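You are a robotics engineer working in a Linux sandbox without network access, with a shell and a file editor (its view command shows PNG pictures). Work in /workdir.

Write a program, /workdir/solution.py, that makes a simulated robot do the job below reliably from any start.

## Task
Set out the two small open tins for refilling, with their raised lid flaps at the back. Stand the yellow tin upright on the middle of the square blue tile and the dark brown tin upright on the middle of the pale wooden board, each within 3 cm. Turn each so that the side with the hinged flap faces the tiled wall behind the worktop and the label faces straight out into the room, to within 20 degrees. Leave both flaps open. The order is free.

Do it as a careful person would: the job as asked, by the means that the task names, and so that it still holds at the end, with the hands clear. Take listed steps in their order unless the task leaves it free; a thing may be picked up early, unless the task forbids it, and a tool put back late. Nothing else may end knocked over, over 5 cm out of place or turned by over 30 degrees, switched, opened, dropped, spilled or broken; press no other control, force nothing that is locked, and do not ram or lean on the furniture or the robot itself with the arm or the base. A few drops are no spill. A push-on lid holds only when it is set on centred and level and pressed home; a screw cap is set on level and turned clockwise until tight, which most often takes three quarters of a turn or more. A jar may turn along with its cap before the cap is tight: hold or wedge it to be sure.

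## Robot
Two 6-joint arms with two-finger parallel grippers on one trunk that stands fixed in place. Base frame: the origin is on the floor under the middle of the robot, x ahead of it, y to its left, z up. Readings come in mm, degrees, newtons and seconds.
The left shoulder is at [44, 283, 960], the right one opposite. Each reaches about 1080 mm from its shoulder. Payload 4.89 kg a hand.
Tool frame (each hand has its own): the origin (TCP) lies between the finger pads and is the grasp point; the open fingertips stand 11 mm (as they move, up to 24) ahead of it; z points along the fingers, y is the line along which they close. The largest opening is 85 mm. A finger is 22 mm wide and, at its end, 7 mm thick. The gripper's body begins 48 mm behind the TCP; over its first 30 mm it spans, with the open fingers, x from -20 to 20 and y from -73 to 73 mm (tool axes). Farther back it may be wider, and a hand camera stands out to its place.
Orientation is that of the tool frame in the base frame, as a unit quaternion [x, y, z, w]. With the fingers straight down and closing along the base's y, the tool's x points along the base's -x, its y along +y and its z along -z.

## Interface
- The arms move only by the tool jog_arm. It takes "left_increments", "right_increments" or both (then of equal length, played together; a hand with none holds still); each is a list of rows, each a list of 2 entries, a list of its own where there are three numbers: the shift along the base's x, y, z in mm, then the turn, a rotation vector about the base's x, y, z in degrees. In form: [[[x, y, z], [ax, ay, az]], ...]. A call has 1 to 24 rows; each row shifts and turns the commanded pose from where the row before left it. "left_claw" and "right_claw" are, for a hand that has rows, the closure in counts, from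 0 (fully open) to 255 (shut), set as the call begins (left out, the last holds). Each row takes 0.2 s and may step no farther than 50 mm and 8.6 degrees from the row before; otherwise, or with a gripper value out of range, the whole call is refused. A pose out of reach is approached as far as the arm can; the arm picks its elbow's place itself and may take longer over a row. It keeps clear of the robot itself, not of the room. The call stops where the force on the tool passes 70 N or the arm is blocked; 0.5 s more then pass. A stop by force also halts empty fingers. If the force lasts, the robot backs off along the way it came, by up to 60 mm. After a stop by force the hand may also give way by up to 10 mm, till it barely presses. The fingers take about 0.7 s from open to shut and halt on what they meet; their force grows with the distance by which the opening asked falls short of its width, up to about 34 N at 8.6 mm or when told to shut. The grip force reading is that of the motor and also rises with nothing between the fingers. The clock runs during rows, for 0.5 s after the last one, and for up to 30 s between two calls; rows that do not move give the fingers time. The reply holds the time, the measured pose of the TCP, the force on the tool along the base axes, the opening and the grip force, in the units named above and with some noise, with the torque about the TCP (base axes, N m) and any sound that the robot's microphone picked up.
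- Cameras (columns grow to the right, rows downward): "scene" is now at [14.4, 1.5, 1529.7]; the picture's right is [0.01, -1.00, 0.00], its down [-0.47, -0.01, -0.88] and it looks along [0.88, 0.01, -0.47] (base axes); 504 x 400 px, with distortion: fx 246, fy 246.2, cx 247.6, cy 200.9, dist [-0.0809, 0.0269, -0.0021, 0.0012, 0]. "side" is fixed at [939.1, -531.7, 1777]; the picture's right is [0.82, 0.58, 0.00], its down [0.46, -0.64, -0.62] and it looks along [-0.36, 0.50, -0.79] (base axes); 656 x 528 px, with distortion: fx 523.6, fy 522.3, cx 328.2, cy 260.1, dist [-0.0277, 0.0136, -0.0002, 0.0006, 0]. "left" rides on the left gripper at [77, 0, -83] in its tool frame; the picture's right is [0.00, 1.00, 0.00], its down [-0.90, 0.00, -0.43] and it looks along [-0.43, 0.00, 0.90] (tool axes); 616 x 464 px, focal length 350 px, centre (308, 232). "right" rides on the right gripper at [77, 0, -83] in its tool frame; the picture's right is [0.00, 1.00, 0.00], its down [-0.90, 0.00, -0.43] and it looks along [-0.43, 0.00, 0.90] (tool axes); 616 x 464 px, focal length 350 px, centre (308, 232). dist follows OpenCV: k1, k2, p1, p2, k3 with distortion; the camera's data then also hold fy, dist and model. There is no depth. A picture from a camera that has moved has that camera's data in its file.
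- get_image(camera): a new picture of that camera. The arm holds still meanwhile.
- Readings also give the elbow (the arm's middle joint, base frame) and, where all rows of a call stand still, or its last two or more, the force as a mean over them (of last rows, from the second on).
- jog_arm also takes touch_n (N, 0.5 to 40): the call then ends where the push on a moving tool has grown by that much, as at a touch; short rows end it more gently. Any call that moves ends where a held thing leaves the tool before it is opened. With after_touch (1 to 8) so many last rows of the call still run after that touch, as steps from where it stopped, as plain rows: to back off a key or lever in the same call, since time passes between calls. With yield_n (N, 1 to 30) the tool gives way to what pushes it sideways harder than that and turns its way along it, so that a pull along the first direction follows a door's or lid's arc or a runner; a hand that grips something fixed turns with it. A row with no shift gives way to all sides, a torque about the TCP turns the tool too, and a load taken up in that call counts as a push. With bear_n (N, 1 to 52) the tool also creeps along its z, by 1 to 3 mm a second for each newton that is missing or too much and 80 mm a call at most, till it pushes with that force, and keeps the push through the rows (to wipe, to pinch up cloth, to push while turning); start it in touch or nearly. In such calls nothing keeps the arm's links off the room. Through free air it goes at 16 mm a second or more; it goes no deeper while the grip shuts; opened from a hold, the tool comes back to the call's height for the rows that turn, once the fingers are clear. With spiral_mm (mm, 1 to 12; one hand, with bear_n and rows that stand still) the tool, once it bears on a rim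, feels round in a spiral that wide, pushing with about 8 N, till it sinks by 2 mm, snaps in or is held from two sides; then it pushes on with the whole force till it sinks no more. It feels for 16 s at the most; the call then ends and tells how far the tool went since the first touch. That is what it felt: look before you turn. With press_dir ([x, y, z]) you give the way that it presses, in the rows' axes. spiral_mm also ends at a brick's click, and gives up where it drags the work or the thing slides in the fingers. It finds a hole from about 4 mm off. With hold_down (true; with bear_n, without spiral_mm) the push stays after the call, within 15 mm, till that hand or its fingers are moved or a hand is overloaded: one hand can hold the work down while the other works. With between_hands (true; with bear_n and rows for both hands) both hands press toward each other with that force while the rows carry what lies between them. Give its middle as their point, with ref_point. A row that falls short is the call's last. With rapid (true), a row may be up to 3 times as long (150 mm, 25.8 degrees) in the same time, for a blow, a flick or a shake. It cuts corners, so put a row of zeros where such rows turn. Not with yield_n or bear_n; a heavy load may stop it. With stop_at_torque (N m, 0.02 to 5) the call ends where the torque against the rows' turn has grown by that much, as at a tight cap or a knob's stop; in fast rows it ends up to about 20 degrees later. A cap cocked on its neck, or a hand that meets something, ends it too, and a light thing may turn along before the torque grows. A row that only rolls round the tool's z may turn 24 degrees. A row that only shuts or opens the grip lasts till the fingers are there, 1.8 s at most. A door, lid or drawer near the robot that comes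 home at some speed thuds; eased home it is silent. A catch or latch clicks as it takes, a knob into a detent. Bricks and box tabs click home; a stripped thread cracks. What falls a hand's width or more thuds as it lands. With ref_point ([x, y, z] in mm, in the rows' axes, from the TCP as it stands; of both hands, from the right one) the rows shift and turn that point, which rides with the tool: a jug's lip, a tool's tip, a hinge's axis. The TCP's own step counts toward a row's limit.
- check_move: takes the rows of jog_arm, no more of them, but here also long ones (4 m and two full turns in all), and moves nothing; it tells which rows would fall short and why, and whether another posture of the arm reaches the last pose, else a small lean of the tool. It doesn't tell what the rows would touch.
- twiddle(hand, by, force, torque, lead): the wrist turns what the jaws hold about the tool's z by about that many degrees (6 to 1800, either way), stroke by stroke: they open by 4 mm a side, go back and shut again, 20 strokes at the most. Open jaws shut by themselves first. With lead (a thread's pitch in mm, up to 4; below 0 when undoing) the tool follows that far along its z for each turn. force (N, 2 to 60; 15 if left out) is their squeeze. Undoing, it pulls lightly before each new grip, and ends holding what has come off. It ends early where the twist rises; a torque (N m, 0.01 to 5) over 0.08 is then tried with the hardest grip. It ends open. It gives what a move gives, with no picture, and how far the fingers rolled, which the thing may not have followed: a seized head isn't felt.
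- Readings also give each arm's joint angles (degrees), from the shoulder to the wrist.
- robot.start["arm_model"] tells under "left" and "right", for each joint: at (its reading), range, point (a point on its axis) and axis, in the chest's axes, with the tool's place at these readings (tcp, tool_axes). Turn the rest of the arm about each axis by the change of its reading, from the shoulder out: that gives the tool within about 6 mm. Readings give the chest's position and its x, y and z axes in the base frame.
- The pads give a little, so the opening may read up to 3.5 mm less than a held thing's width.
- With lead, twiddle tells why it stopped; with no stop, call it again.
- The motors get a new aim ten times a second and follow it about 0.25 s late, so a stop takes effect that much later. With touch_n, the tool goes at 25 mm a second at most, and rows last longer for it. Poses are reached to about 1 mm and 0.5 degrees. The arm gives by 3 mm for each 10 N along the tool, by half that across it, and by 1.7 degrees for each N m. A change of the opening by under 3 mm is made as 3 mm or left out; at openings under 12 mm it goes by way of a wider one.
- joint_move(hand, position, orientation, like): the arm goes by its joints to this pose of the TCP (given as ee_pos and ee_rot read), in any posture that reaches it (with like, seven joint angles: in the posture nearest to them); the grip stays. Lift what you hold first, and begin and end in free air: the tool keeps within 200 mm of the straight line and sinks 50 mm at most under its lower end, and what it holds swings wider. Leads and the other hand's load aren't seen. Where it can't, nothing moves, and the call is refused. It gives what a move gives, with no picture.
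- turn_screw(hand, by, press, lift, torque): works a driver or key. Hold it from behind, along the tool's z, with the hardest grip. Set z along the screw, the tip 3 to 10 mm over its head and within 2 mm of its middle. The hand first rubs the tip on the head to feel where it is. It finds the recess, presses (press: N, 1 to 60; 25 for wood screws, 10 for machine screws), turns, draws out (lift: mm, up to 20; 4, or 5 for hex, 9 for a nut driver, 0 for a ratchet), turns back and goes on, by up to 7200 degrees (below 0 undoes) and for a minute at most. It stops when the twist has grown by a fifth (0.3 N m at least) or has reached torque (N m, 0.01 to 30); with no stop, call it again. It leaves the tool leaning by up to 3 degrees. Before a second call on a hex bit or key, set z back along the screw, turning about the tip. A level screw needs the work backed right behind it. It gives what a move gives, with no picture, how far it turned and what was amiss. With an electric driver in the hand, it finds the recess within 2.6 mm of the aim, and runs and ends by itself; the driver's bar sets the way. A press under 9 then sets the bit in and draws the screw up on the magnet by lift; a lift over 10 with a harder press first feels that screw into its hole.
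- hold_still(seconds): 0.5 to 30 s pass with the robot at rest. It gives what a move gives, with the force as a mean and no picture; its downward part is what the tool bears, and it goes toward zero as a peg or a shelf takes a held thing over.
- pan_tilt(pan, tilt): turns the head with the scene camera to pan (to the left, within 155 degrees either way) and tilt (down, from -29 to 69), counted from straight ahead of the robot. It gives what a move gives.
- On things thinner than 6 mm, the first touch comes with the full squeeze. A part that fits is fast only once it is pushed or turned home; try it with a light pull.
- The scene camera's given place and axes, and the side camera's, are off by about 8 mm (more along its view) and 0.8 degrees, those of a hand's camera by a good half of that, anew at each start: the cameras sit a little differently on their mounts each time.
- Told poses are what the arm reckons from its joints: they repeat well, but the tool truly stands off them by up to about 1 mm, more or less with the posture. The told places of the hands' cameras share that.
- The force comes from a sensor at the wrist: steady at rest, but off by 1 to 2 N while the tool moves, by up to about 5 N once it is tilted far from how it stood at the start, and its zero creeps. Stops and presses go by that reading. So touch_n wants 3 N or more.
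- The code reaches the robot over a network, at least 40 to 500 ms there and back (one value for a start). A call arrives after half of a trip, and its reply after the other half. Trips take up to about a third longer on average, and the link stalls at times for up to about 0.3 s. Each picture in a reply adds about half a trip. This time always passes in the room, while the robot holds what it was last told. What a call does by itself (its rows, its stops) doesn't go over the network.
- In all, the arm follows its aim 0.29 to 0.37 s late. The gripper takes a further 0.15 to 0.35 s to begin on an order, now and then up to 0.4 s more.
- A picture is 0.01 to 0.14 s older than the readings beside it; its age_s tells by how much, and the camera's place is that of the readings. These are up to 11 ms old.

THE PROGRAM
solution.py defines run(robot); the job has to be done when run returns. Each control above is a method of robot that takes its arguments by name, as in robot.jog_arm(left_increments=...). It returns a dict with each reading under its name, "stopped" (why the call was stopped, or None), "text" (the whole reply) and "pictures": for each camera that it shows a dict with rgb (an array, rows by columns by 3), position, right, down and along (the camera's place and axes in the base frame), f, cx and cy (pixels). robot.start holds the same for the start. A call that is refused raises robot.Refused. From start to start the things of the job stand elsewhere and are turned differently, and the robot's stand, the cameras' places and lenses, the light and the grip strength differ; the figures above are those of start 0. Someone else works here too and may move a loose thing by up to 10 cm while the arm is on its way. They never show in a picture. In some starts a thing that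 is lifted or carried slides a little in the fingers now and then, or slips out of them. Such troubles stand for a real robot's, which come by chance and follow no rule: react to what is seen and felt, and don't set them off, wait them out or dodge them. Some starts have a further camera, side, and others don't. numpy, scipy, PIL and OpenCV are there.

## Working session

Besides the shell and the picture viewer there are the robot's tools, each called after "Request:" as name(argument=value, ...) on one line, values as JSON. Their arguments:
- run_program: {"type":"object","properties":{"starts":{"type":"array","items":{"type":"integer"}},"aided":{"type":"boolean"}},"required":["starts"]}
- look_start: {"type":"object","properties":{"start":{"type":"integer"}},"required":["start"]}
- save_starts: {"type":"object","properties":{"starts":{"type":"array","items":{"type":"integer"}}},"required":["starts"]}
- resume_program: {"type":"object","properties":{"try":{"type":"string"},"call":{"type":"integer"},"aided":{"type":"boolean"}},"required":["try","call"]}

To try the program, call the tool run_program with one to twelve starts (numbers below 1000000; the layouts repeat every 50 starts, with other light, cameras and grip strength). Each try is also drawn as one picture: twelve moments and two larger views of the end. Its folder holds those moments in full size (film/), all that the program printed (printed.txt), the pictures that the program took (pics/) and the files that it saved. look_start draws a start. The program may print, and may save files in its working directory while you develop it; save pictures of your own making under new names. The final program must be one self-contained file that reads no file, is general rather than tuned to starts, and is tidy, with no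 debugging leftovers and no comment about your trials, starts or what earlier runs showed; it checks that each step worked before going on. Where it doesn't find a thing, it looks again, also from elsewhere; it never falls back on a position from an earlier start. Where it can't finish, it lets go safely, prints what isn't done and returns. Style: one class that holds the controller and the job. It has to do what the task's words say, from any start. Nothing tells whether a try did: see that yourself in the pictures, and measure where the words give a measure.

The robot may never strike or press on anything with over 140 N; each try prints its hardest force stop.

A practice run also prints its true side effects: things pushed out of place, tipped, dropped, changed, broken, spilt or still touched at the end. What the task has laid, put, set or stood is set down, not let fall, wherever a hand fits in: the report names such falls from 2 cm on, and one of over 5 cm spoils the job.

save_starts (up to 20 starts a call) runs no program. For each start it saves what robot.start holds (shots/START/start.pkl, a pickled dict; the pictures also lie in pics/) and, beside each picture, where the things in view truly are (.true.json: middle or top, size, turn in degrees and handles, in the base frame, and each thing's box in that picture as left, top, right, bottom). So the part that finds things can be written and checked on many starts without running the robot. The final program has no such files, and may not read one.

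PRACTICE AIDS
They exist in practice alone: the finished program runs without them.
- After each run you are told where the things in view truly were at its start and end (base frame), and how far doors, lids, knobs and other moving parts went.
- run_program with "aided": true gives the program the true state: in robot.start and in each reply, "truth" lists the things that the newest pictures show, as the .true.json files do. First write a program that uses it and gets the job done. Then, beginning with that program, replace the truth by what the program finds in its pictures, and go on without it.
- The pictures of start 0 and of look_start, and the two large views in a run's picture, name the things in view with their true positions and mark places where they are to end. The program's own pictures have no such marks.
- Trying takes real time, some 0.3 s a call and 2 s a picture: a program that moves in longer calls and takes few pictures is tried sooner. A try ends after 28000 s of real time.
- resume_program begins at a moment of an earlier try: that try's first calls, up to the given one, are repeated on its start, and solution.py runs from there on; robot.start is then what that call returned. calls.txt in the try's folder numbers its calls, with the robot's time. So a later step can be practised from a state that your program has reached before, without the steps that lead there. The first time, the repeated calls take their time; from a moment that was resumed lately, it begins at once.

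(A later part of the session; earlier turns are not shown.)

```bash
cd /workdir; cat > tab.py <<'E'
import json,pickle,glob,os
for i in sorted(int(d) for d in os.listdir('shots')):
    s=pickle.load(open(f'shots/{i}/start.pkl','rb'))
    t=json.load(open(f'shots/{i}/pics/000_scene.true.json'))['things']
    print(i,list(s['pictures']),s['left_ee_pos'],s['right_ee_pos'],s['chest position'],s['head pan, tilt'], s['pictures']['scene']['position'],s['pictures']['scene']['f'],s['pictures']['scene']['rgb'].shape,s['pictures']['left']['f'],s['pictures']['left']['rgb'].shape)
    for x in t:
        if 'size' in x: print('    ',x['name'],x['centre'],x['size'],x['yaw'])
        elif 'lid' in x['name']: print('       ',x['name'],x['centre'],x['pivot'],x['now'])
        elif 'lever' in x['name'] or 'lamp' in x['name']: print('       ',x['name'],x['centre'])
E
python3 tab.py
```

```text
0 ['scene', 'right', 'left', 'side'] [509.4, 232.7, 1214.4] [554.1, -272.3, 1149.8] [-0.1, -0.1, 960.1] [0.9, 28.1] [1.4400e+01 1.5000e+00 1.5297e+03] 246.0 (400, 504, 3) 349.6 (464, 616, 3)
     kitchen caddy [752.0, 382.0, 955.0] [105.0, 90.0, 110.0] -74.0
     floured board [751.0, 70.0, 906.0] [250.0, 200.0, 12.0] -11.0
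     kitchen caddy [734.0, -373.0, 955.0] [105.0, 90.0, 110.0] 127.0
     tile trivet [901.0, -153.0, 906.0] [150.0, 150.0, 12.0] -6.0
        kitchen caddy lid [686.0, -409.0, 1056.0] [698.0, -400.0, 1012.0] 105.0
        kitchen caddy lid [809.0, 398.0, 1056.0] [795.0, 394.0, 1012.0] 105.0
        capsule coffee machine brew lever [913.0, 311.0, 1123.0]
        gas cooker oven lamp button [609.0, -555.0, 822.0]
1 ['scene', 'right', 'left', 'side'] [536.4, 163.8, 1148.6] [585.8, -280.3, 1134.6] [0.2, 0.1, 959.9] [-2.6, 24.7] [  15.6   -4.6 1535.7] 218.7 (400, 504, 3) 349.6 (464, 616, 3)
     kitchen caddy [756.0, 375.0, 955.0] [105.0, 90.0, 110.0] -167.0
     floured board [860.0, 20.0, 906.0] [250.0, 200.0, 12.0] 180.0
     kitchen caddy [889.0, -444.0, 955.0] [105.0, 90.0, 110.0] -91.0
     tile trivet [920.0, -209.0, 906.0] [150.0, 150.0, 12.0] 79.0
        kitchen caddy lid [770.0, 317.0, 1056.0] [767.0, 331.0, 1012.0] 105.0
        kitchen caddy lid [948.0, -445.0, 1056.0] [934.0, -445.0, 1012.0] 105.0
        gas cooker oven lamp button [659.0, -555.0, 822.0]
2 ['scene', 'right', 'left', 'side'] [524.0, 198.1, 1137.3] [560.5, -378.6, 1195.9] [-0.1, -0.2, 960.1] [-1.1, 42.0] [   5.4   -1.7 1506.3] 203.6 (400, 504, 3) 349.6 (464, 616, 3)
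     kitchen caddy [665.0, 400.0, 955.0] [105.0, 90.0, 110.0] -43.0
     floured board [788.0, 10.0, 906.0] [250.0, 200.0, 12.0] -179.0
     kitchen caddy [696.0, -380.0, 955.0] [105.0, 90.0, 110.0] -172.0
     tile trivet [886.0, -376.0, 906.0] [150.0, 150.0, 12.0] 72.0
        kitchen caddy lid [704.0, -439.0, 1056.0] [702.0, -425.0, 1012.0] 105.0
        kitchen caddy lid [705.0, 443.0, 1056.0] [696.0, 433.0, 1012.0] 105.0
        capsule coffee machine brew lever [863.0, 311.0, 1123.0]
        gas cooker oven lamp button [559.0, -555.0, 822.0]
        capsule coffee machine lid [941.0, 345.0, 1187.0] [1016.0, 345.0, 1157.0] -0.0
3 ['scene', 'right', 'left', 'side'] [439.2, 178.5, 1222.1] [609.1, -390.3, 1168.8] [-0.0, 0.1, 960.1] [2.7, 33.6] [  11.5    4.7 1520.3] 236.5 (400, 504, 3) 349.6 (464, 616, 3)
     kitchen caddy [752.0, 276.0, 955.0] [105.0, 90.0, 110.0] 22.0
     floured board [810.0, 20.0, 906.0] [250.0, 200.0, 12.0] 180.0
     kitchen caddy [909.0, -391.0, 955.0] [105.0, 90.0, 110.0] 96.0
     tile trivet [751.0, -205.0, 906.0] [150.0, 150.0, 12.0] 137.0
        kitchen caddy lid [850.0, -397.0, 1056.0] [864.0, -396.0, 1012.0] 105.0
        kitchen caddy lid [730.0, 331.0, 1056.0] [735.0, 317.0, 1012.0] 105.0
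        gas cooker oven lamp button [609.0, -555.0, 822.0]
4 ['scene', 'right', 'left', 'side'] [464.3, 97.5, 1207.9] [471.4, -303.8, 1143.1] [-0.0, 0.1, 960.0] [6.5, 37.6] [   8.2   10.8 1513.6] 251.9 (400, 504, 3) 349.6 (464, 616, 3)
     kitchen caddy [752.0, 219.0, 955.0] [105.0, 90.0, 110.0] 81.0
     floured board [860.0, 20.0, 906.0] [250.0, 200.0, 12.0] -180.0
     kitchen caddy [927.0, -395.0, 955.0] [105.0, 90.0, 110.0] -100.0
     tile trivet [858.0, -207.0, 906.0] [150.0, 150.0, 12.0] -119.0
        kitchen caddy lid [693.0, 228.0, 1056.0] [708.0, 226.0, 1012.0] 105.0
        gas cooker oven lamp button [659.0, -555.0, 822.0]
5 ['scene', 'right', 'left', 'side'] [461.8, 109.0, 1198.5] [489.0, -274.1, 1230.4] [-0.0, 0.0, 960.2] [-6.5, 30.3] [  12.7  -11.3 1525.9] 234.7 (400, 504, 3) 349.6 (464, 616, 3)
     kitchen caddy [815.0, 341.0, 955.0] [105.0, 90.0, 110.0] -43.0
     floured board [903.0, -10.0, 906.0] [250.0, 200.0, 12.0] 158.0
     kitchen caddy [990.0, -371.0, 955.0] [105.0, 90.0, 110.0] 178.0
     tile trivet [802.0, -370.0, 906.0] [150.0, 150.0, 12.0] 179.0
6 ['scene', 'right', 'left', 'side'] [527.3, 190.3, 1202.1] [550.3, -260.9, 1191.4] [-0.2, 0.0, 960.1] [0.7, 32.9] [1.1900e+01 1.2000e+00 1.5214e+03] 261.7 (400, 504, 3) 349.6 (464, 616, 3)
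     kitchen caddy [768.0, 343.0, 955.0] [105.0, 90.0, 110.0] 84.0
     floured board [860.0, 20.0, 906.0] [250.0, 200.0, 12.0] 180.0
     kitchen caddy [784.0, -438.0, 955.0] [105.0, 90.0, 110.0] -78.0
     tile trivet [996.0, -282.0, 906.0] [150.0, 150.0, 12.0] 115.0
        kitchen caddy lid [709.0, 349.0, 1056.0] [723.0, 347.0, 1012.0] 105.0
        kitchen caddy lid [842.0, -426.0, 1056.0] [828.0, -429.0, 1012.0] 105.0
7 ['scene', 'right', 'left', 'side'] [518.8, 212.3, 1169.5] [519.5, -210.1, 1186.6] [-0.0, 0.0, 960.0] [12.0, 45.7] [1.0000e-01 1.8400e+01 1.5006e+03] 233.8 (400, 504, 3) 349.6 (464, 616, 3)
     kitchen caddy [755.0, 323.0, 955.0] [105.0, 90.0, 110.0] -14.0
     floured board [860.0, 20.0, 906.0] [250.0, 200.0, 12.0] 180.0
     kitchen caddy [954.0, -323.0, 955.0] [105.0, 90.0, 110.0] 5.0
     tile trivet [928.0, -169.0, 906.0] [150.0, 150.0, 12.0] 179.0
        kitchen caddy lid [770.0, 380.0, 1056.0] [766.0, 366.0, 1012.0] 105.0
8 ['scene', 'right', 'left', 'side'] [420.0, 575.5, 1134.6] [558.5, -274.6, 1141.1] [-0.1, -0.0, 960.0] [-3.1, 37.1] [   9.6   -5.3 1513.9] 210.9 (400, 504, 3) 349.6 (464, 616, 3)
     kitchen caddy [821.0, 230.0, 955.0] [105.0, 90.0, 110.0] 7.0
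     floured board [860.0, 20.0, 906.0] [250.0, 200.0, 12.0] 180.0
     kitchen caddy [784.0, -420.0, 955.0] [105.0, 90.0, 110.0] 49.0
     tile trivet [845.0, -188.0, 906.0] [150.0, 150.0, 12.0] 73.0
        kitchen caddy lid [739.0, -381.0, 1056.0] [750.0, -391.0, 1012.0] 105.0
        gas cooker oven lamp button [659.0, -555.0, 822.0]
9 ['scene', 'right', 'left', 'side'] [527.9, 188.3, 1150.4] [461.1, -318.6, 1187.7] [-0.0, -0.1, 959.9] [-4.4, 36.9] [   9.1   -7.2 1514.7] 283.8 (400, 504, 3) 349.6 (464, 616, 3)
     kitchen caddy [745.0, 215.0, 955.0] [105.0, 90.0, 110.0] -105.0
     floured board [860.0, -30.0, 906.0] [250.0, 200.0, 12.0] -180.0
     kitchen caddy [897.0, -455.0, 955.0] [105.0, 90.0, 110.0] 85.0
     tile trivet [778.0, -245.0, 906.0] [150.0, 150.0, 12.0] 105.0
        kitchen caddy lid [802.0, 199.0, 1056.0] [788.0, 203.0, 1012.0] 105.0
        kitchen caddy lid [838.0, -450.0, 1056.0] [852.0, -451.0, 1012.0] 105.0
        capsule coffee machine brew lever [963.0, 261.0, 1123.0]
10 ['scene', 'right', 'left', 'side'] [537.0, 160.5, 1176.0] [499.1, -255.4, 1216.2] [-0.0, 0.0, 960.0] [7.0, 24.2] [  15.1   12.3 1536.6] 204.8 (400, 504, 3) 349.6 (464, 616, 3)
     kitchen caddy [750.0, 322.0, 955.0] [105.0, 90.0, 110.0] 145.0
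     floured board [860.0, 20.0, 906.0] [250.0, 200.0, 12.0] 180.0
     kitchen caddy [899.0, -453.0, 955.0] [105.0, 90.0, 110.0] 112.0
     tile trivet [920.0, -276.0, 906.0] [150.0, 150.0, 12.0] 96.0
        kitchen caddy lid [716.0, 273.0, 1056.0] [724.0, 285.0, 1012.0] 105.0
        kitchen caddy lid [844.0, -476.0, 1056.0] [857.0, -470.0, 1012.0] 105.0
11 ['scene', 'right', 'left', 'side'] [542.3, 144.5, 1164.4] [495.0, -263.2, 1203.8] [0.1, 0.1, 960.0] [-10.0, 44.3] [   2.   -15.4 1502.8] 265.3 (400, 504, 3) 349.6 (464, 616, 3)
     kitchen caddy [798.0, 222.0, 955.0] [105.0, 90.0, 110.0] -18.0
     floured board [860.0, -30.0, 906.0] [250.0, 200.0, 12.0] 180.0
     kitchen caddy [757.0, -485.0, 955.0] [105.0, 90.0, 110.0] -125.0
     tile trivet [855.0, -256.0, 906.0] [150.0, 150.0, 12.0] 81.0
        kitchen caddy lid [817.0, 278.0, 1056.0] [812.0, 264.0, 1012.0] 105.0
        kitchen caddy lid [805.0, -520.0, 1056.0] [793.0, -511.0, 1012.0] 105.0
        capsule coffee machine brew lever [963.0, 261.0, 1123.0]
12 ['scene', 'right', 'left', 'side'] [582.4, 184.1, 1142.6] [491.6, -269.2, 1207.4] [0.1, 0.1, 960.0] [3.5, 36.4] [   9.5    5.8 1515.5] 270.1 (400, 504, 3) 349.6 (464, 616, 3)
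     kitchen caddy [727.0, 311.0, 955.0] [105.0, 90.0, 110.0] -132.0
     floured board [810.0, -30.0, 906.0] [250.0, 200.0, 12.0] 180.0
     kitchen caddy [864.0, -418.0, 955.0] [105.0, 90.0, 110.0] 95.0
     tile trivet [732.0, -238.0, 906.0] [150.0, 150.0, 12.0] 101.0
        kitchen caddy lid [771.0, 271.0, 1056.0] [760.0, 280.0, 1012.0] 105.0
        capsule coffee machine brew lever [913.0, 261.0, 1123.0]
        kitchen caddy lid [805.0, -424.0, 1056.0] [819.0, -423.0, 1012.0] 105.0
        capsule coffee machine lid [991.0, 295.0, 1187.0] [1066.0, 295.0, 1157.0] -0.0
13 ['scene', 'right', 'left', 'side'] [439.7, 179.0, 1222.3] [525.6, -194.8, 1189.3] [0.0, -0.1, 959.9] [-3.3, 39.7] [   7.1   -5.3 1510. ] 209.0 (400, 504, 3) 349.6 (464, 616, 3)
     kitchen caddy [794.0, 411.0, 955.0] [105.0, 90.0, 110.0] -47.0
     floured board [860.0, 20.0, 906.0] [250.0, 200.0, 12.0] 180.0
     kitchen caddy [848.0, -399.0, 955.0] [105.0, 90.0, 110.0] 178.0
     tile trivet [966.0, -209.0, 906.0] [150.0, 150.0, 12.0] -81.0
        kitchen caddy lid [846.0, -459.0, 1056.0] [846.0, -444.0, 1012.0] 105.0
14 ['scene', 'right', 'left', 'side'] [547.6, 119.0, 1139.4] [537.4, -308.2, 1157.8] [0.1, 0.1, 960.0] [-8.2, 31.9] [  11.5  -14.  1523.1] 270.6 (400, 504, 3) 349.6 (464, 616, 3)
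     kitchen caddy [777.0, 239.0, 955.0] [105.0, 90.0, 110.0] -153.0
     floured board [860.0, -30.0, 906.0] [250.0, 200.0, 12.0] 180.0
     kitchen caddy [797.0, -455.0, 955.0] [105.0, 90.0, 110.0] -119.0
     tile trivet [924.0, -251.0, 906.0] [150.0, 150.0, 12.0] -100.0
        kitchen caddy lid [804.0, 186.0, 1056.0] [798.0, 199.0, 1012.0] 105.0
        kitchen caddy lid [848.0, -484.0, 1056.0] [836.0, -477.0, 1012.0] 105.0
        capsule coffee machine brew lever [963.0, 261.0, 1123.0]
15 ['scene', 'right', 'left', 'side'] [522.5, 204.1, 1132.4] [594.6, -281.8, 1159.6] [-0.1, 0.1, 960.1] [-3.7, 48.8] [-1.2000e+00 -5.5000e+00  1.4958e+03] 217.3 (400, 504, 3) 349.6 (464, 616, 3)
     kitchen caddy [674.0, 334.0, 955.0] [105.0, 90.0, 110.0] -30.0
     floured board [760.0, 20.0, 906.0] [250.0, 200.0, 12.0] 180.0
     kitchen caddy [869.0, -327.0, 955.0] [105.0, 90.0, 110.0] -91.0
     tile trivet [717.0, -212.0, 906.0] [150.0, 150.0, 12.0] -82.0
        kitchen caddy lid [704.0, 385.0, 1056.0] [697.0, 373.0, 1012.0] 105.0
        kitchen caddy lid [928.0, -329.0, 1056.0] [914.0, -328.0, 1012.0] 105.0
        capsule coffee machine brew lever [863.0, 311.0, 1123.0]
        gas cooker oven lamp button [559.0, -555.0, 822.0]
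        capsule coffee machine lid [941.0, 345.0, 1187.0] [1016.0, 345.0, 1157.0] -0.0
16 ['scene', 'right', 'left', 'side'] [394.7, 569.1, 1230.2] [478.3, -291.7, 1215.5] [0.1, 0.0, 960.1] [-7.8, 27.8] [  13.7  -13.6 1530.3] 217.8 (400, 504, 3) 349.6 (464, 616, 3)
     kitchen caddy [766.0, 193.0, 955.0] [105.0, 90.0, 110.0] 122.0
     floured board [824.0, -16.0, 906.0] [250.0, 200.0, 12.0] -179.0
     kitchen caddy [751.0, -383.0, 955.0] [105.0, 90.0, 110.0] -131.0
     tile trivet [958.0, -338.0, 906.0] [150.0, 150.0, 12.0] -131.0
        kitchen caddy lid [796.0, -422.0, 1056.0] [785.0, -412.0, 1012.0] 105.0
17 ['scene', 'right', 'left', 'side'] [448.8, 152.5, 1211.5] [587.8, -387.3, 1144.6] [0.0, 0.1, 960.0] [-3.0, 45.2] [   2.4   -4.6 1501.3] 217.5 (400, 504, 3) 349.6 (464, 616, 3)
     kitchen caddy [766.0, 284.0, 955.0] [105.0, 90.0, 110.0] -29.0
     floured board [810.0, -30.0, 906.0] [250.0, 200.0, 12.0] 180.0
     kitchen caddy [858.0, -494.0, 955.0] [105.0, 90.0, 110.0] 154.0
     tile trivet [921.0, -244.0, 906.0] [150.0, 150.0, 12.0] 85.0
        kitchen caddy lid [832.0, -548.0, 1056.0] [838.0, -535.0, 1012.0] 105.0
        gas cooker oven lamp button [609.0, -605.0, 822.0]
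        kitchen caddy lid [795.0, 335.0, 1056.0] [788.0, 323.0, 1012.0] 105.0
18 ['scene', 'right', 'left', 'side'] [526.1, 193.3, 1205.7] [516.2, -219.2, 1165.7] [0.0, -0.1, 960.2] [0.1, 30.0] [1.3600e+01 1.0000e-01 1.5265e+03] 236.7 (400, 504, 3) 349.6 (464, 616, 3)
     kitchen caddy [689.0, 325.0, 955.0] [105.0, 90.0, 110.0] -106.0
     floured board [810.0, 20.0, 906.0] [250.0, 200.0, 12.0] 180.0
     kitchen caddy [911.0, -242.0, 955.0] [105.0, 90.0, 110.0] 94.0
     tile trivet [727.0, -213.0, 906.0] [150.0, 150.0, 12.0] -175.0
        kitchen caddy lid [746.0, 308.0, 1056.0] [732.0, 312.0, 1012.0] 105.0
        kitchen caddy lid [852.0, -247.0, 1056.0] [866.0, -246.0, 1012.0] 105.0
        capsule coffee machine brew lever [913.0, 311.0, 1123.0]
19 ['scene', 'right', 'left', 'side'] [447.0, 159.4, 1222.0] [510.9, -229.9, 1178.9] [0.0, -0.0, 960.0] [1.4, 26.8] [  14.9    2.5 1531.9] 267.5 (400, 504, 3) 349.6 (464, 616, 3)
     kitchen caddy [809.0, 231.0, 955.0] [105.0, 90.0, 110.0] -26.0
     floured board [860.0, 20.0, 906.0] [250.0, 200.0, 12.0] 180.0
     kitchen caddy [947.0, -378.0, 955.0] [105.0, 90.0, 110.0] -142.0
     tile trivet [961.0, -197.0, 906.0] [150.0, 150.0, 12.0] 162.0
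        kitchen caddy lid [835.0, 284.0, 1056.0] [829.0, 271.0, 1012.0] 105.0
20 ['scene', 'right', 'left', 'side'] [462.7, 100.5, 1198.7] [495.7, -261.7, 1206.4] [-0.1, -0.0, 959.9] [-6.5, 27.2] [  14.2  -11.5 1531.4] 210.9 (400, 504, 3) 349.6 (464, 616, 3)
     kitchen caddy [715.0, 225.0, 955.0] [105.0, 90.0, 110.0] 74.0
     floured board [760.0, 20.0, 906.0] [250.0, 200.0, 12.0] 180.0
     kitchen caddy [656.0, -336.0, 955.0] [105.0, 90.0, 110.0] -116.0
     tile trivet [861.0, -197.0, 906.0] [150.0, 150.0, 12.0] 10.0
        kitchen caddy lid [658.0, 241.0, 1056.0] [672.0, 237.0, 1012.0] 105.0
        kitchen caddy lid [709.0, -362.0, 1056.0] [696.0, -356.0, 1012.0] 105.0
21 ['scene', 'right', 'left', 'side'] [545.1, 129.2, 1148.6] [527.4, -281.9, 1176.7] [0.0, 0.1, 960.0] [0.4, 28.0] [1.4500e+01 7.0000e-01 1.5299e+03] 246.5 (400, 504, 3) 349.6 (464, 616, 3)
     kitchen caddy [782.0, 319.0, 955.0] [105.0, 90.0, 110.0] -161.0
     floured board [884.0, -15.0, 906.0] [250.0, 200.0, 12.0] -179.0
     kitchen caddy [924.0, -378.0, 955.0] [105.0, 90.0, 110.0] 150.0
     tile trivet [937.0, -209.0, 906.0] [150.0, 150.0, 12.0] 178.0
        kitchen caddy lid [802.0, 263.0, 1056.0] [797.0, 276.0, 1012.0] 105.0
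        kitchen caddy lid [895.0, -430.0, 1056.0] [902.0, -417.0, 1012.0] 105.0
22 ['scene', 'right', 'left', 'side'] [456.3, 128.3, 1215.5] [504.6, -243.7, 1219.6] [-0.1, 0.1, 959.9] [4.6, 35.6] [  10.     7.8 1516.9] 278.1 (400, 504, 3) 349.6 (464, 616, 3)
     kitchen caddy [778.0, 397.0, 955.0] [105.0, 90.0, 110.0] -112.0
     floured board [806.0, 44.0, 906.0] [250.0, 200.0, 12.0] -58.0
     kitchen caddy [969.0, -372.0, 955.0] [105.0, 90.0, 110.0] 101.0
     tile trivet [800.0, -259.0, 906.0] [150.0, 150.0, 12.0] 100.0
23 ['scene', 'right', 'left', 'side'] [522.2, 619.7, 1212.1] [529.6, -417.0, 1222.0] [-0.1, -0.1, 960.2] [-10.1, 31.9] [  11.   -17.3 1523.1] 221.2 (400, 504, 3) 349.6 (464, 616, 3)
     kitchen caddy [764.0, 184.0, 955.0] [105.0, 90.0, 110.0] 7.0
     floured board [777.0, -52.0, 906.0] [250.0, 200.0, 12.0] -172.0
     kitchen caddy [814.0, -512.0, 955.0] [105.0, 90.0, 110.0] -175.0
     tile trivet [738.0, -328.0, 906.0] [150.0, 150.0, 12.0] -11.0
        kitchen caddy lid [819.0, -571.0, 1056.0] [818.0, -557.0, 1012.0] 105.0
        gas cooker oven lamp button [609.0, -605.0, 822.0]
24 ['scene', 'right', 'left', 'side'] [532.7, 174.5, 1185.2] [477.8, -293.6, 1143.5] [-0.0, 0.0, 960.1] [10.8, 30.6] [  11.5   18.6 1525.3] 211.6 (400, 504, 3) 349.6 (464, 616, 3)
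     kitchen caddy [799.0, 377.0, 955.0] [105.0, 90.0, 110.0] 161.0
     floured board [824.0, 10.0, 906.0] [250.0, 200.0, 12.0] 172.0
     kitchen caddy [983.0, -384.0, 955.0] [105.0, 90.0, 110.0] 127.0
     tile trivet [860.0, -210.0, 906.0] [150.0, 150.0, 12.0] -104.0
        kitchen caddy lid [780.0, 321.0, 1056.0] [785.0, 334.0, 1012.0] 105.0
25 ['scene', 'right', 'left', 'side'] [450.0, 149.4, 1211.9] [616.2, -281.2, 1150.4] [-0.1, 0.0, 960.0] [-2.3, 36.9] [   9.3   -3.7 1514.6] 236.7 (400, 504, 3) 349.6 (464, 616, 3)
     kitchen caddy [761.0, 337.0, 955.0] [105.0, 90.0, 110.0] 75.0
     floured board [860.0, 20.0, 906.0] [250.0, 200.0, 12.0] 180.0
     kitchen caddy [838.0, -417.0, 955.0] [105.0, 90.0, 110.0] 100.0
     tile trivet [986.0, -185.0, 906.0] [150.0, 150.0, 12.0] 175.0
        kitchen caddy lid [779.0, -427.0, 1056.0] [793.0, -425.0, 1012.0] 105.0
        kitchen caddy lid [704.0, 352.0, 1056.0] [718.0, 348.0, 1012.0] 105.0
        gas cooker oven lamp button [659.0, -555.0, 822.0]
26 ['scene', 'right', 'left', 'side'] [537.0, 163.3, 1128.5] [502.6, -247.7, 1227.2] [-0.1, -0.0, 960.1] [-0.6, 30.8] [ 1.310e+01 -1.200e+00  1.525e+03] 237.5 (400, 504, 3) 349.6 (464, 616, 3)
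     kitchen caddy [733.0, 372.0, 955.0] [105.0, 90.0, 110.0] 93.0
     floured board [833.0, 28.0, 906.0] [250.0, 200.0, 12.0] -85.0
     kitchen caddy [748.0, -375.0, 955.0] [105.0, 90.0, 110.0] 66.0
     tile trivet [968.0, -241.0, 906.0] [150.0, 150.0, 12.0] -73.0
        kitchen caddy lid [674.0, 369.0, 1056.0] [688.0, 369.0, 1012.0] 105.0
        kitchen caddy lid [694.0, -351.0, 1056.0] [707.0, -357.0, 1012.0] 105.0
27 ['scene', 'right', 'left', 'side'] [461.8, 109.2, 1169.2] [518.9, -319.6, 1221.7] [0.0, 0.0, 960.2] [4.4, 40.4] [   6.5    7.  1508.9] 210.3 (400, 504, 3) 349.6 (464, 616, 3)
     kitchen caddy [812.0, 383.0, 955.0] [105.0, 90.0, 110.0] 51.0
     floured board [841.0, -2.0, 906.0] [250.0, 200.0, 12.0] 7.0
     kitchen caddy [798.0, -430.0, 955.0] [105.0, 90.0, 110.0] -137.0
     tile trivet [993.0, -341.0, 906.0] [150.0, 150.0, 12.0] 107.0
        kitchen caddy lid [838.0, -474.0, 1056.0] [829.0, -463.0, 1012.0] 105.0
28 ['scene', 'right', 'left', 'side'] [460.1, 115.9, 1218.6] [498.4, -256.6, 1153.6] [-0.0, -0.1, 960.0] [-0.6, 29.6] [ 1.3700e+01 -1.0000e+00  1.5271e+03] 212.1 (400, 504, 3) 349.6 (464, 616, 3)
     kitchen caddy [746.0, 324.0, 955.0] [105.0, 90.0, 110.0] 170.0
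     floured board [804.0, 19.0, 906.0] [250.0, 200.0, 12.0] -176.0
     kitchen caddy [922.0, -378.0, 955.0] [105.0, 90.0, 110.0] -84.0
     tile trivet [803.0, -200.0, 906.0] [150.0, 150.0, 12.0] -102.0
        kitchen caddy lid [736.0, 265.0, 1056.0] [738.0, 279.0, 1012.0] 105.0
29 ['scene', 'right', 'left', 'side'] [571.6, 195.5, 1141.2] [470.6, -305.1, 1212.3] [0.1, 0.2, 960.1] [-2.8, 35.4] [  10.2   -4.7 1517.1] 252.5 (400, 504, 3) 349.6 (464, 616, 3)
     kitchen caddy [758.0, 380.0, 955.0] [105.0, 90.0, 110.0] -27.0
     floured board [924.0, -7.0, 906.0] [250.0, 200.0, 12.0] 90.0
     kitchen caddy [886.0, -430.0, 955.0] [105.0, 90.0, 110.0] -96.0
     tile trivet [880.0, -220.0, 906.0] [150.0, 150.0, 12.0] -180.0
        kitchen caddy lid [784.0, 433.0, 1056.0] [778.0, 420.0, 1012.0] 105.0
        capsule coffee machine brew lever [963.0, 311.0, 1123.0]
```

```bash
cd /workdir; mkdir -p v; cat > mont.py <<'E'
import cv2,numpy as np,sys
def mont(ims,cols,scale=1):
    h=max(i.shape[0] for i in ims);w=max(i.shape[1] for i in ims)
    rows=(len(ims)+cols-1)//cols
    o=np.zeros((rows*h,cols*w,3),np.uint8)
    for k,i in enumerate(ims):
        o[k//cols*h:k//cols*h+i.shape[0],k%cols*w:k%cols*w+i.shape[1]]=i
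    if scale!=1:o=cv2.resize(o,None,fx=scale,fy=scale,interpolation=cv2.INTER_AREA if scale<1 else cv2.INTER_CUBIC)
    return o
E
python3 -c "
from mont import *
ims=[cv2.imread(f'shots/{i}/pics/000_scene.png') for i in range(12)]
cv2.imwrite('v/a.png',mont(ims,4))
ims=[cv2.imread(f'shots/{i}/pics/000_side.png') for i in range(6)]
cv2.imwrite('v/b.png',mont(ims,3))
"
```

```text
(no output)
```

View /workdir/v/a.png

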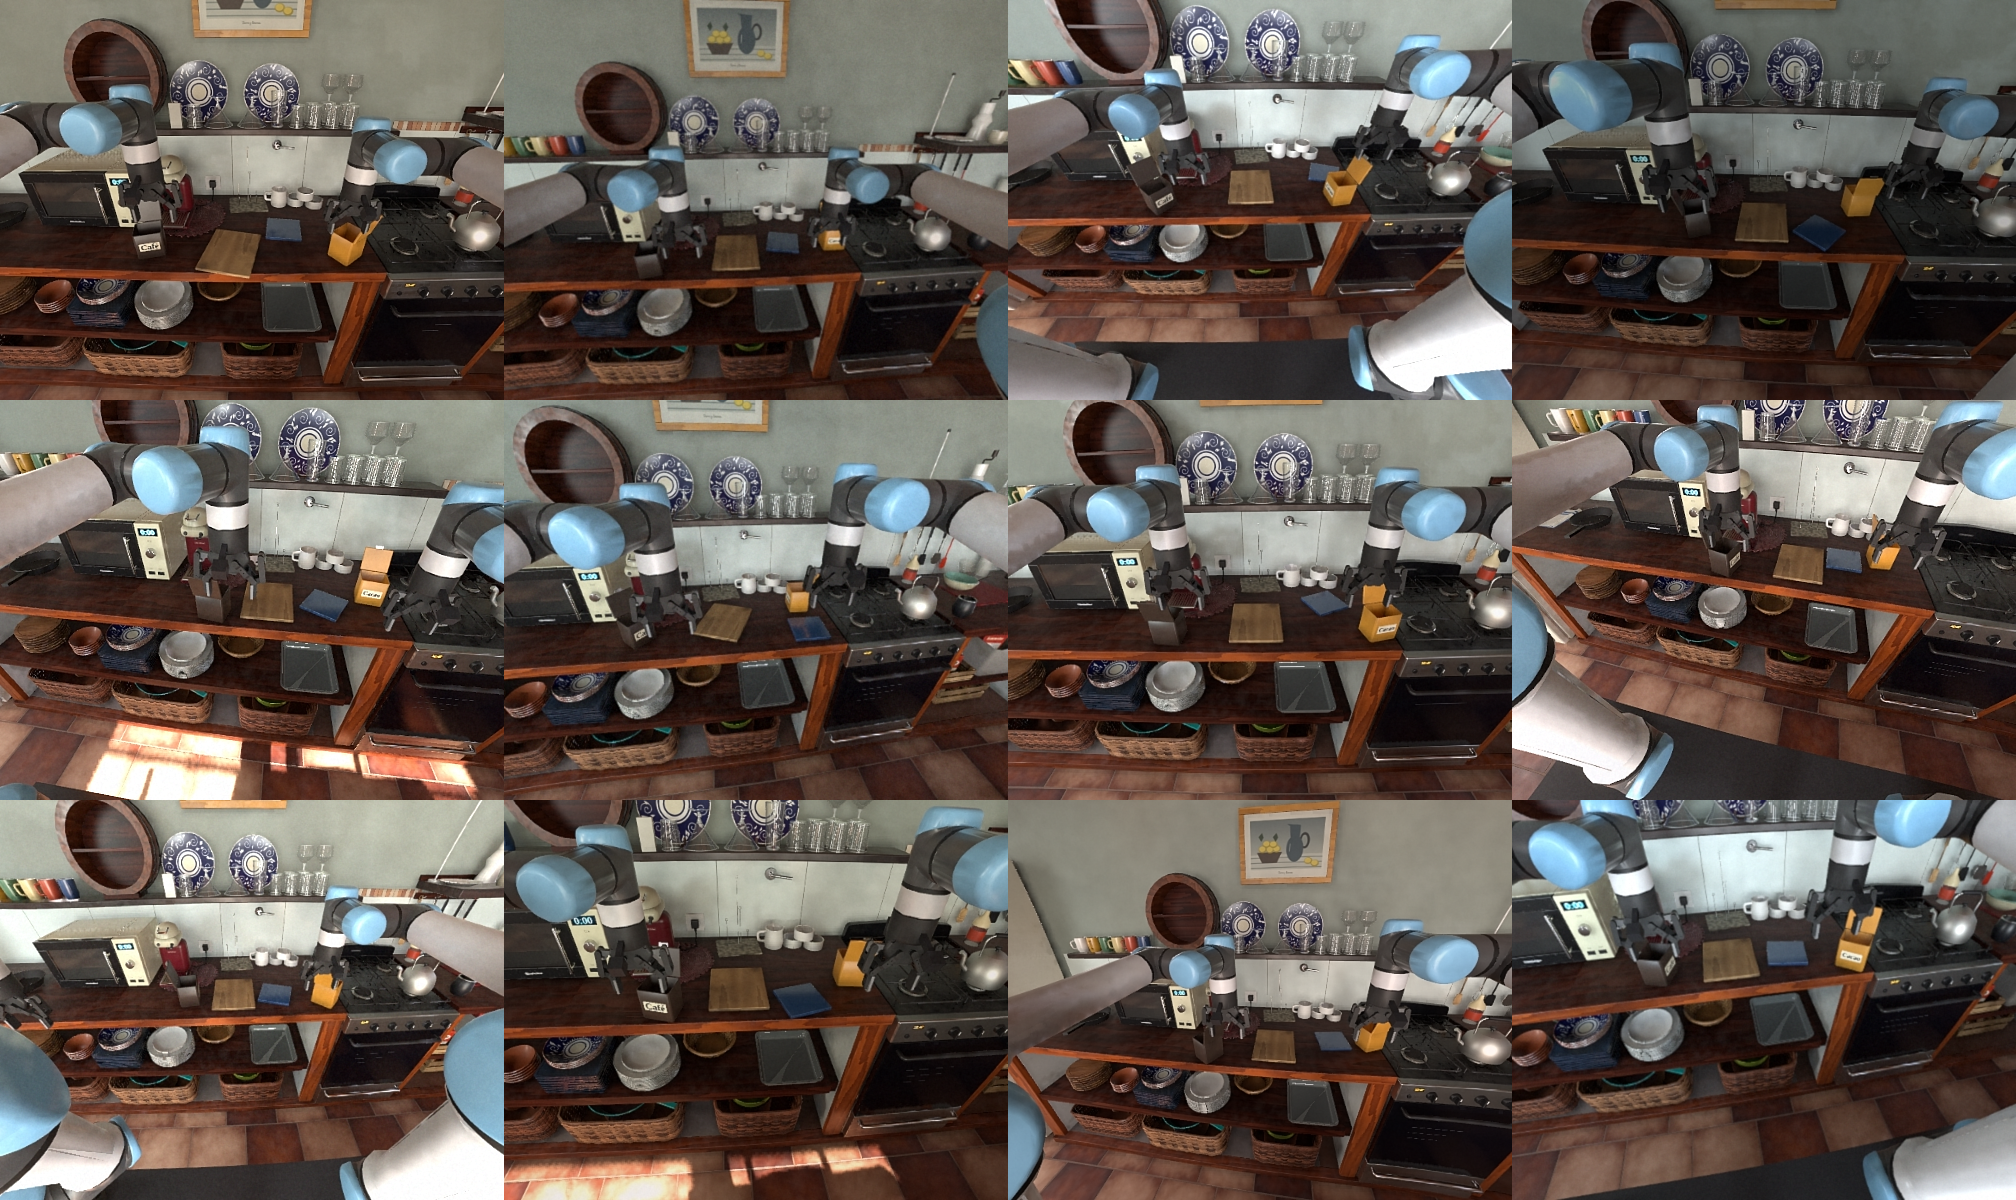

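View /workdir/v/b.png

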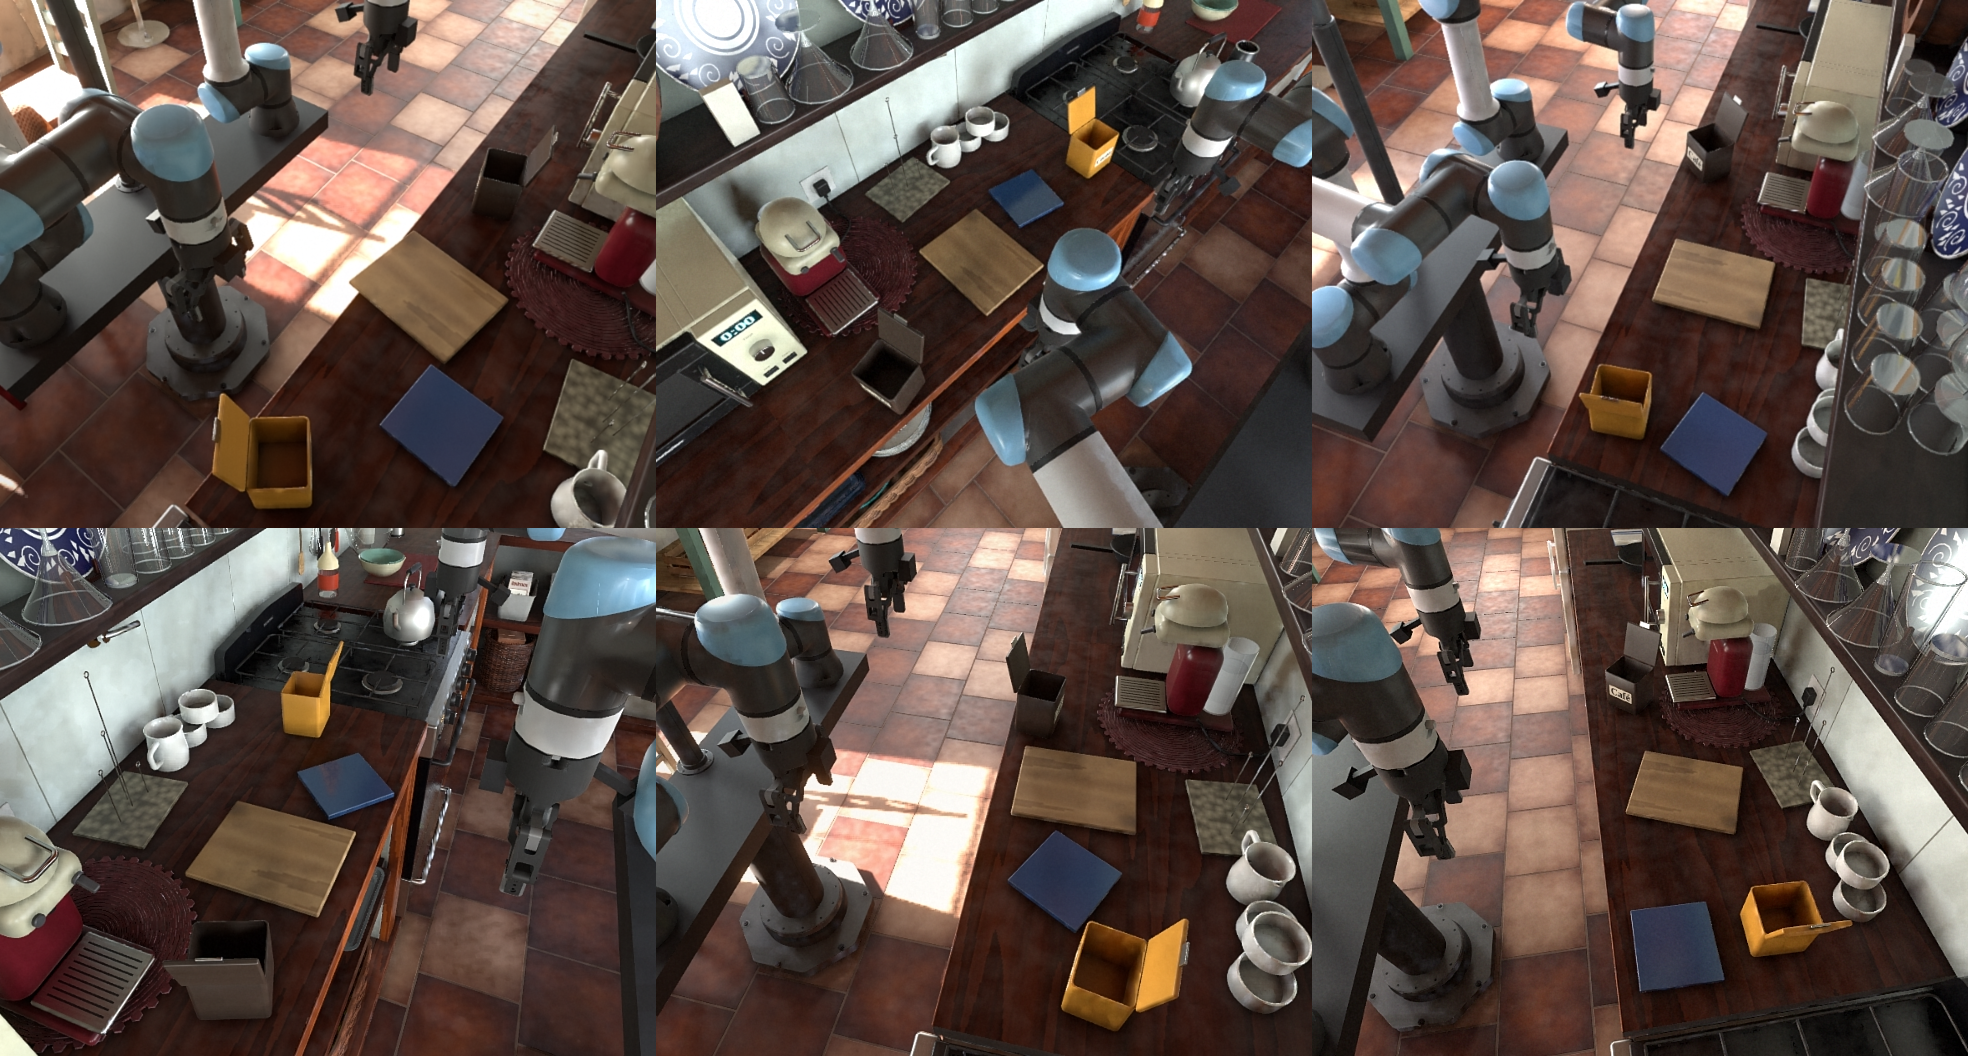

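```bash
cd /workdir; cat > geo.py <<'E'
import numpy as np,cv2,pickle,json
def project(p,P):
    d=np.asarray(P,float)-p['position']
    z=d@p['along'];x=d@p['right']/z;y=d@p['down']/z
    if 'dist' in p:
        k1,k2,p1,p2,k3=p['dist'];r=x*x+y*y;g=1+k1*r+k2*r*r+k3*r**3
        x,y=x*g+2*p1*x*y+p2*(r+2*x*x),y*g+p1*(r+2*y*y)+2*p2*x*y
    return np.stack([p['f']*x+p['cx'],p.get('fy',p['f'])*y+p['cy']],-1)
def top(p,z=900,x=(500,1300),y=(-750,750),s=1.5):
    X,Y=np.meshgrid(np.arange(x[1],x[0],-s),np.arange(y[1],y[0],-s),indexing='ij')
    uv=project(p,np.stack([X,Y,X*0+z],-1)).astype(np.float32)
    return cv2.remap(p['rgb'],uv[...,0],uv[...,1],cv2.INTER_LINEAR)
def load(i): return pickle.load(open(f'shots/{i}/start.pkl','rb'))
E
python3 -c "
from geo import *
from mont import *
ims=[]
for i in (1,4,3,25):
    s=load(i);im=top(s['pictures']['side'])[...,::-1].copy()
    for x in range(500,1300,100):
        r=int((1300-x)/1.5);cv2.line(im,(0,r),(1000,r),(0,255,0),1);cv2.putText(im,str(x),(0,r),0,.4,(0,255,255))
    for y in range(-700,750,100):
        c=int((750-y)/1.5);cv2.line(im,(c,0),(c,600),(0,255,0),1);cv2.putText(im,str(y),(c,10),0,.4,(0,255,255))
    ims.append(im)
cv2.imwrite('v/a.png',mont(ims,2))
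"
```

```text
(no output)
```

View /workdir/v/a.png

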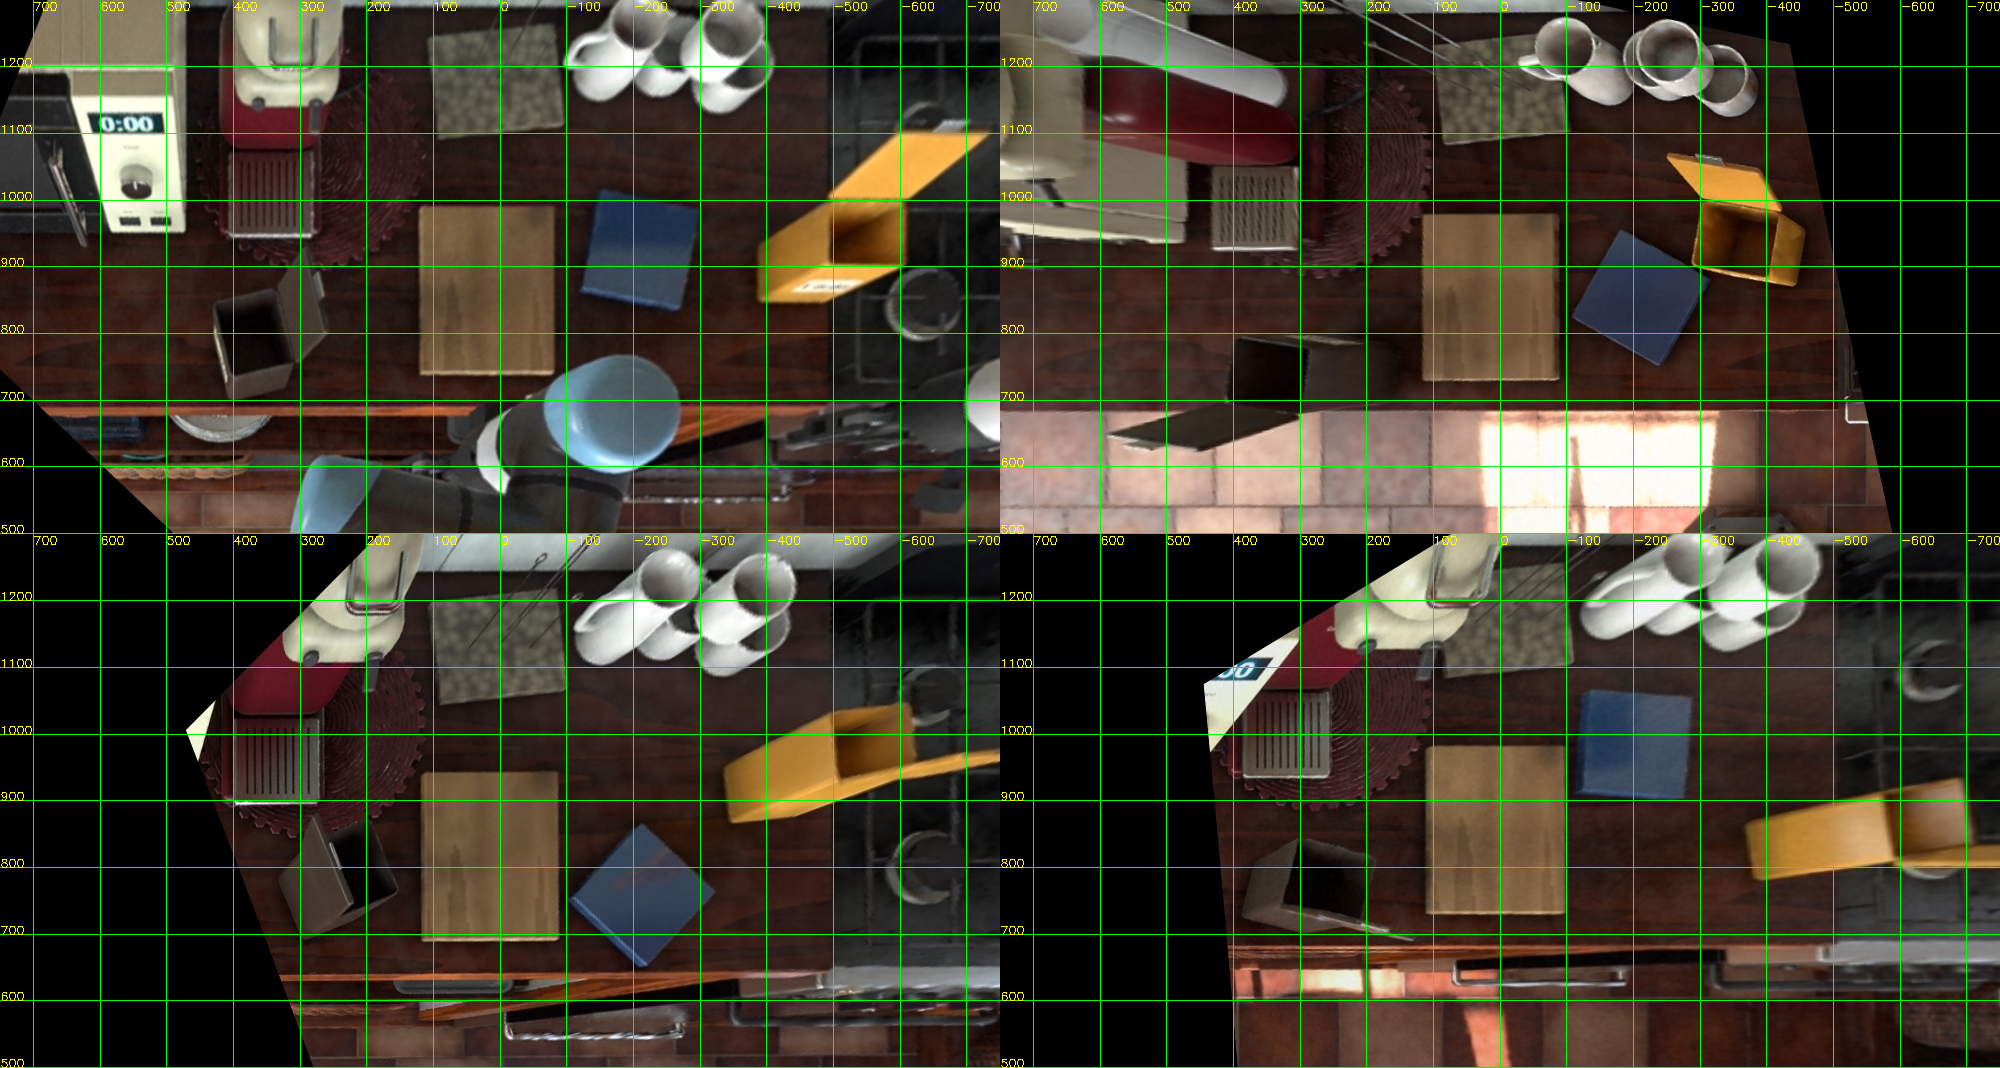

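```bash
cd /workdir; cat > base.py <<'E'
import numpy as np, pickle, cv2
from scipy.spatial.transform import Rotation as Rot
DOWN=np.diag([-1.,1,-1])
def rz(a): return Rot.from_euler('z',a,degrees=True).as_matrix()
def ry(a): return Rot.from_euler('y',a,degrees=True).as_matrix()
def rx(a): return Rot.from_euler('x',a,degrees=True).as_matrix()
class B:
    def __init__(s,robot):
        s.r=robot;s.s=robot.start;s.log=[]
    def pose(s,h): return np.array(s.s[h+'_ee_pos'],float),Rot.from_quat(s.s[h+'_ee_rot']).as_matrix()
    def go(s,step=45,turn=8,claw={},kw={},**tg):
        d={};n=1
        for h,(p,R) in tg.items():
            p0,R0=s.pose(h);dp=np.array(p)-p0;rv=Rot.from_matrix(R@R0.T).as_rotvec(degrees=True)
            d[h]=(dp,rv);n=max(n,int(np.ceil(np.linalg.norm(dp)/step)),int(np.ceil(np.linalg.norm(rv)/turn)))
        left=n
        while left:
            k=min(24,left);left-=k
            a={h+'_increments':[[(dp/n).tolist(),(rv/n).tolist()]]*k for h,(dp,rv) in d.items()}
            a.update({h+'_claw':c for h,c in claw.items()})
            s.s=s.r.jog_arm(**a,**kw)
            if s.s['stopped']: print('STOP',s.s['stopped']);break
        return s.s
    def pic(s,c,tag=''):
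        r=s.r.get_image(camera=c);p=dict(r['pictures'][c]);p['cam']=c;p['tag']=tag;p['truth']=r.get('truth');
        p['read']={k:v for k,v in s.s.items() if k not in('pictures','truth','arm_model')}
        s.log.append(p);return p
    def save(s): pickle.dump(s.log,open('log.pkl','wb'))
E
cat base.py > solution.py; cat >> solution.py <<'E'
def run(robot):
    b=B(robot)
    b.go(left=((600,250,1290),ry(-20)@DOWN),right=((600,-280,1290),ry(-20)@DOWN))
    print(b.s['text']); print(b.s.keys(), b.s['pictures'].keys())
    b.pic('left');b.pic('right')
    r=robot.pan_tilt(pan=0,tilt=38);print(r['text'],r['pictures'].keys())
    print(robot.get_image(camera='scene')['text'])
    b.pic('scene')
    b.go(left=((480,150,1250),rx(-50)@rz(-90)@DOWN),right=((480,-150,1150),DOWN))
    print(b.s['text'])
    b.pic('left','open side')
    b.go(right=((480,-150,1150),rz(90)@DOWN))
    b.pic('left','open front')
    b.go(right=((480,-150,1150),rz(90)@DOWN),claw={'right':130})
    b.s=robot.hold_still(seconds=1);print(b.s['text'])
    b.pic('left','half front')
    b.go(right=((480,-150,1150),rz(-90)@DOWN),claw={'right':255},turn=8) 
    b.s=robot.hold_still(seconds=1);print(b.s['text'])
    b.pic('left','shut back')
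    print(robot.check_move(right_increments=[[[300,0,0],[0,0,0]],[[300,0,0],[0,0,0]]]))
    b.save()
E
```

```text
(no output)
```

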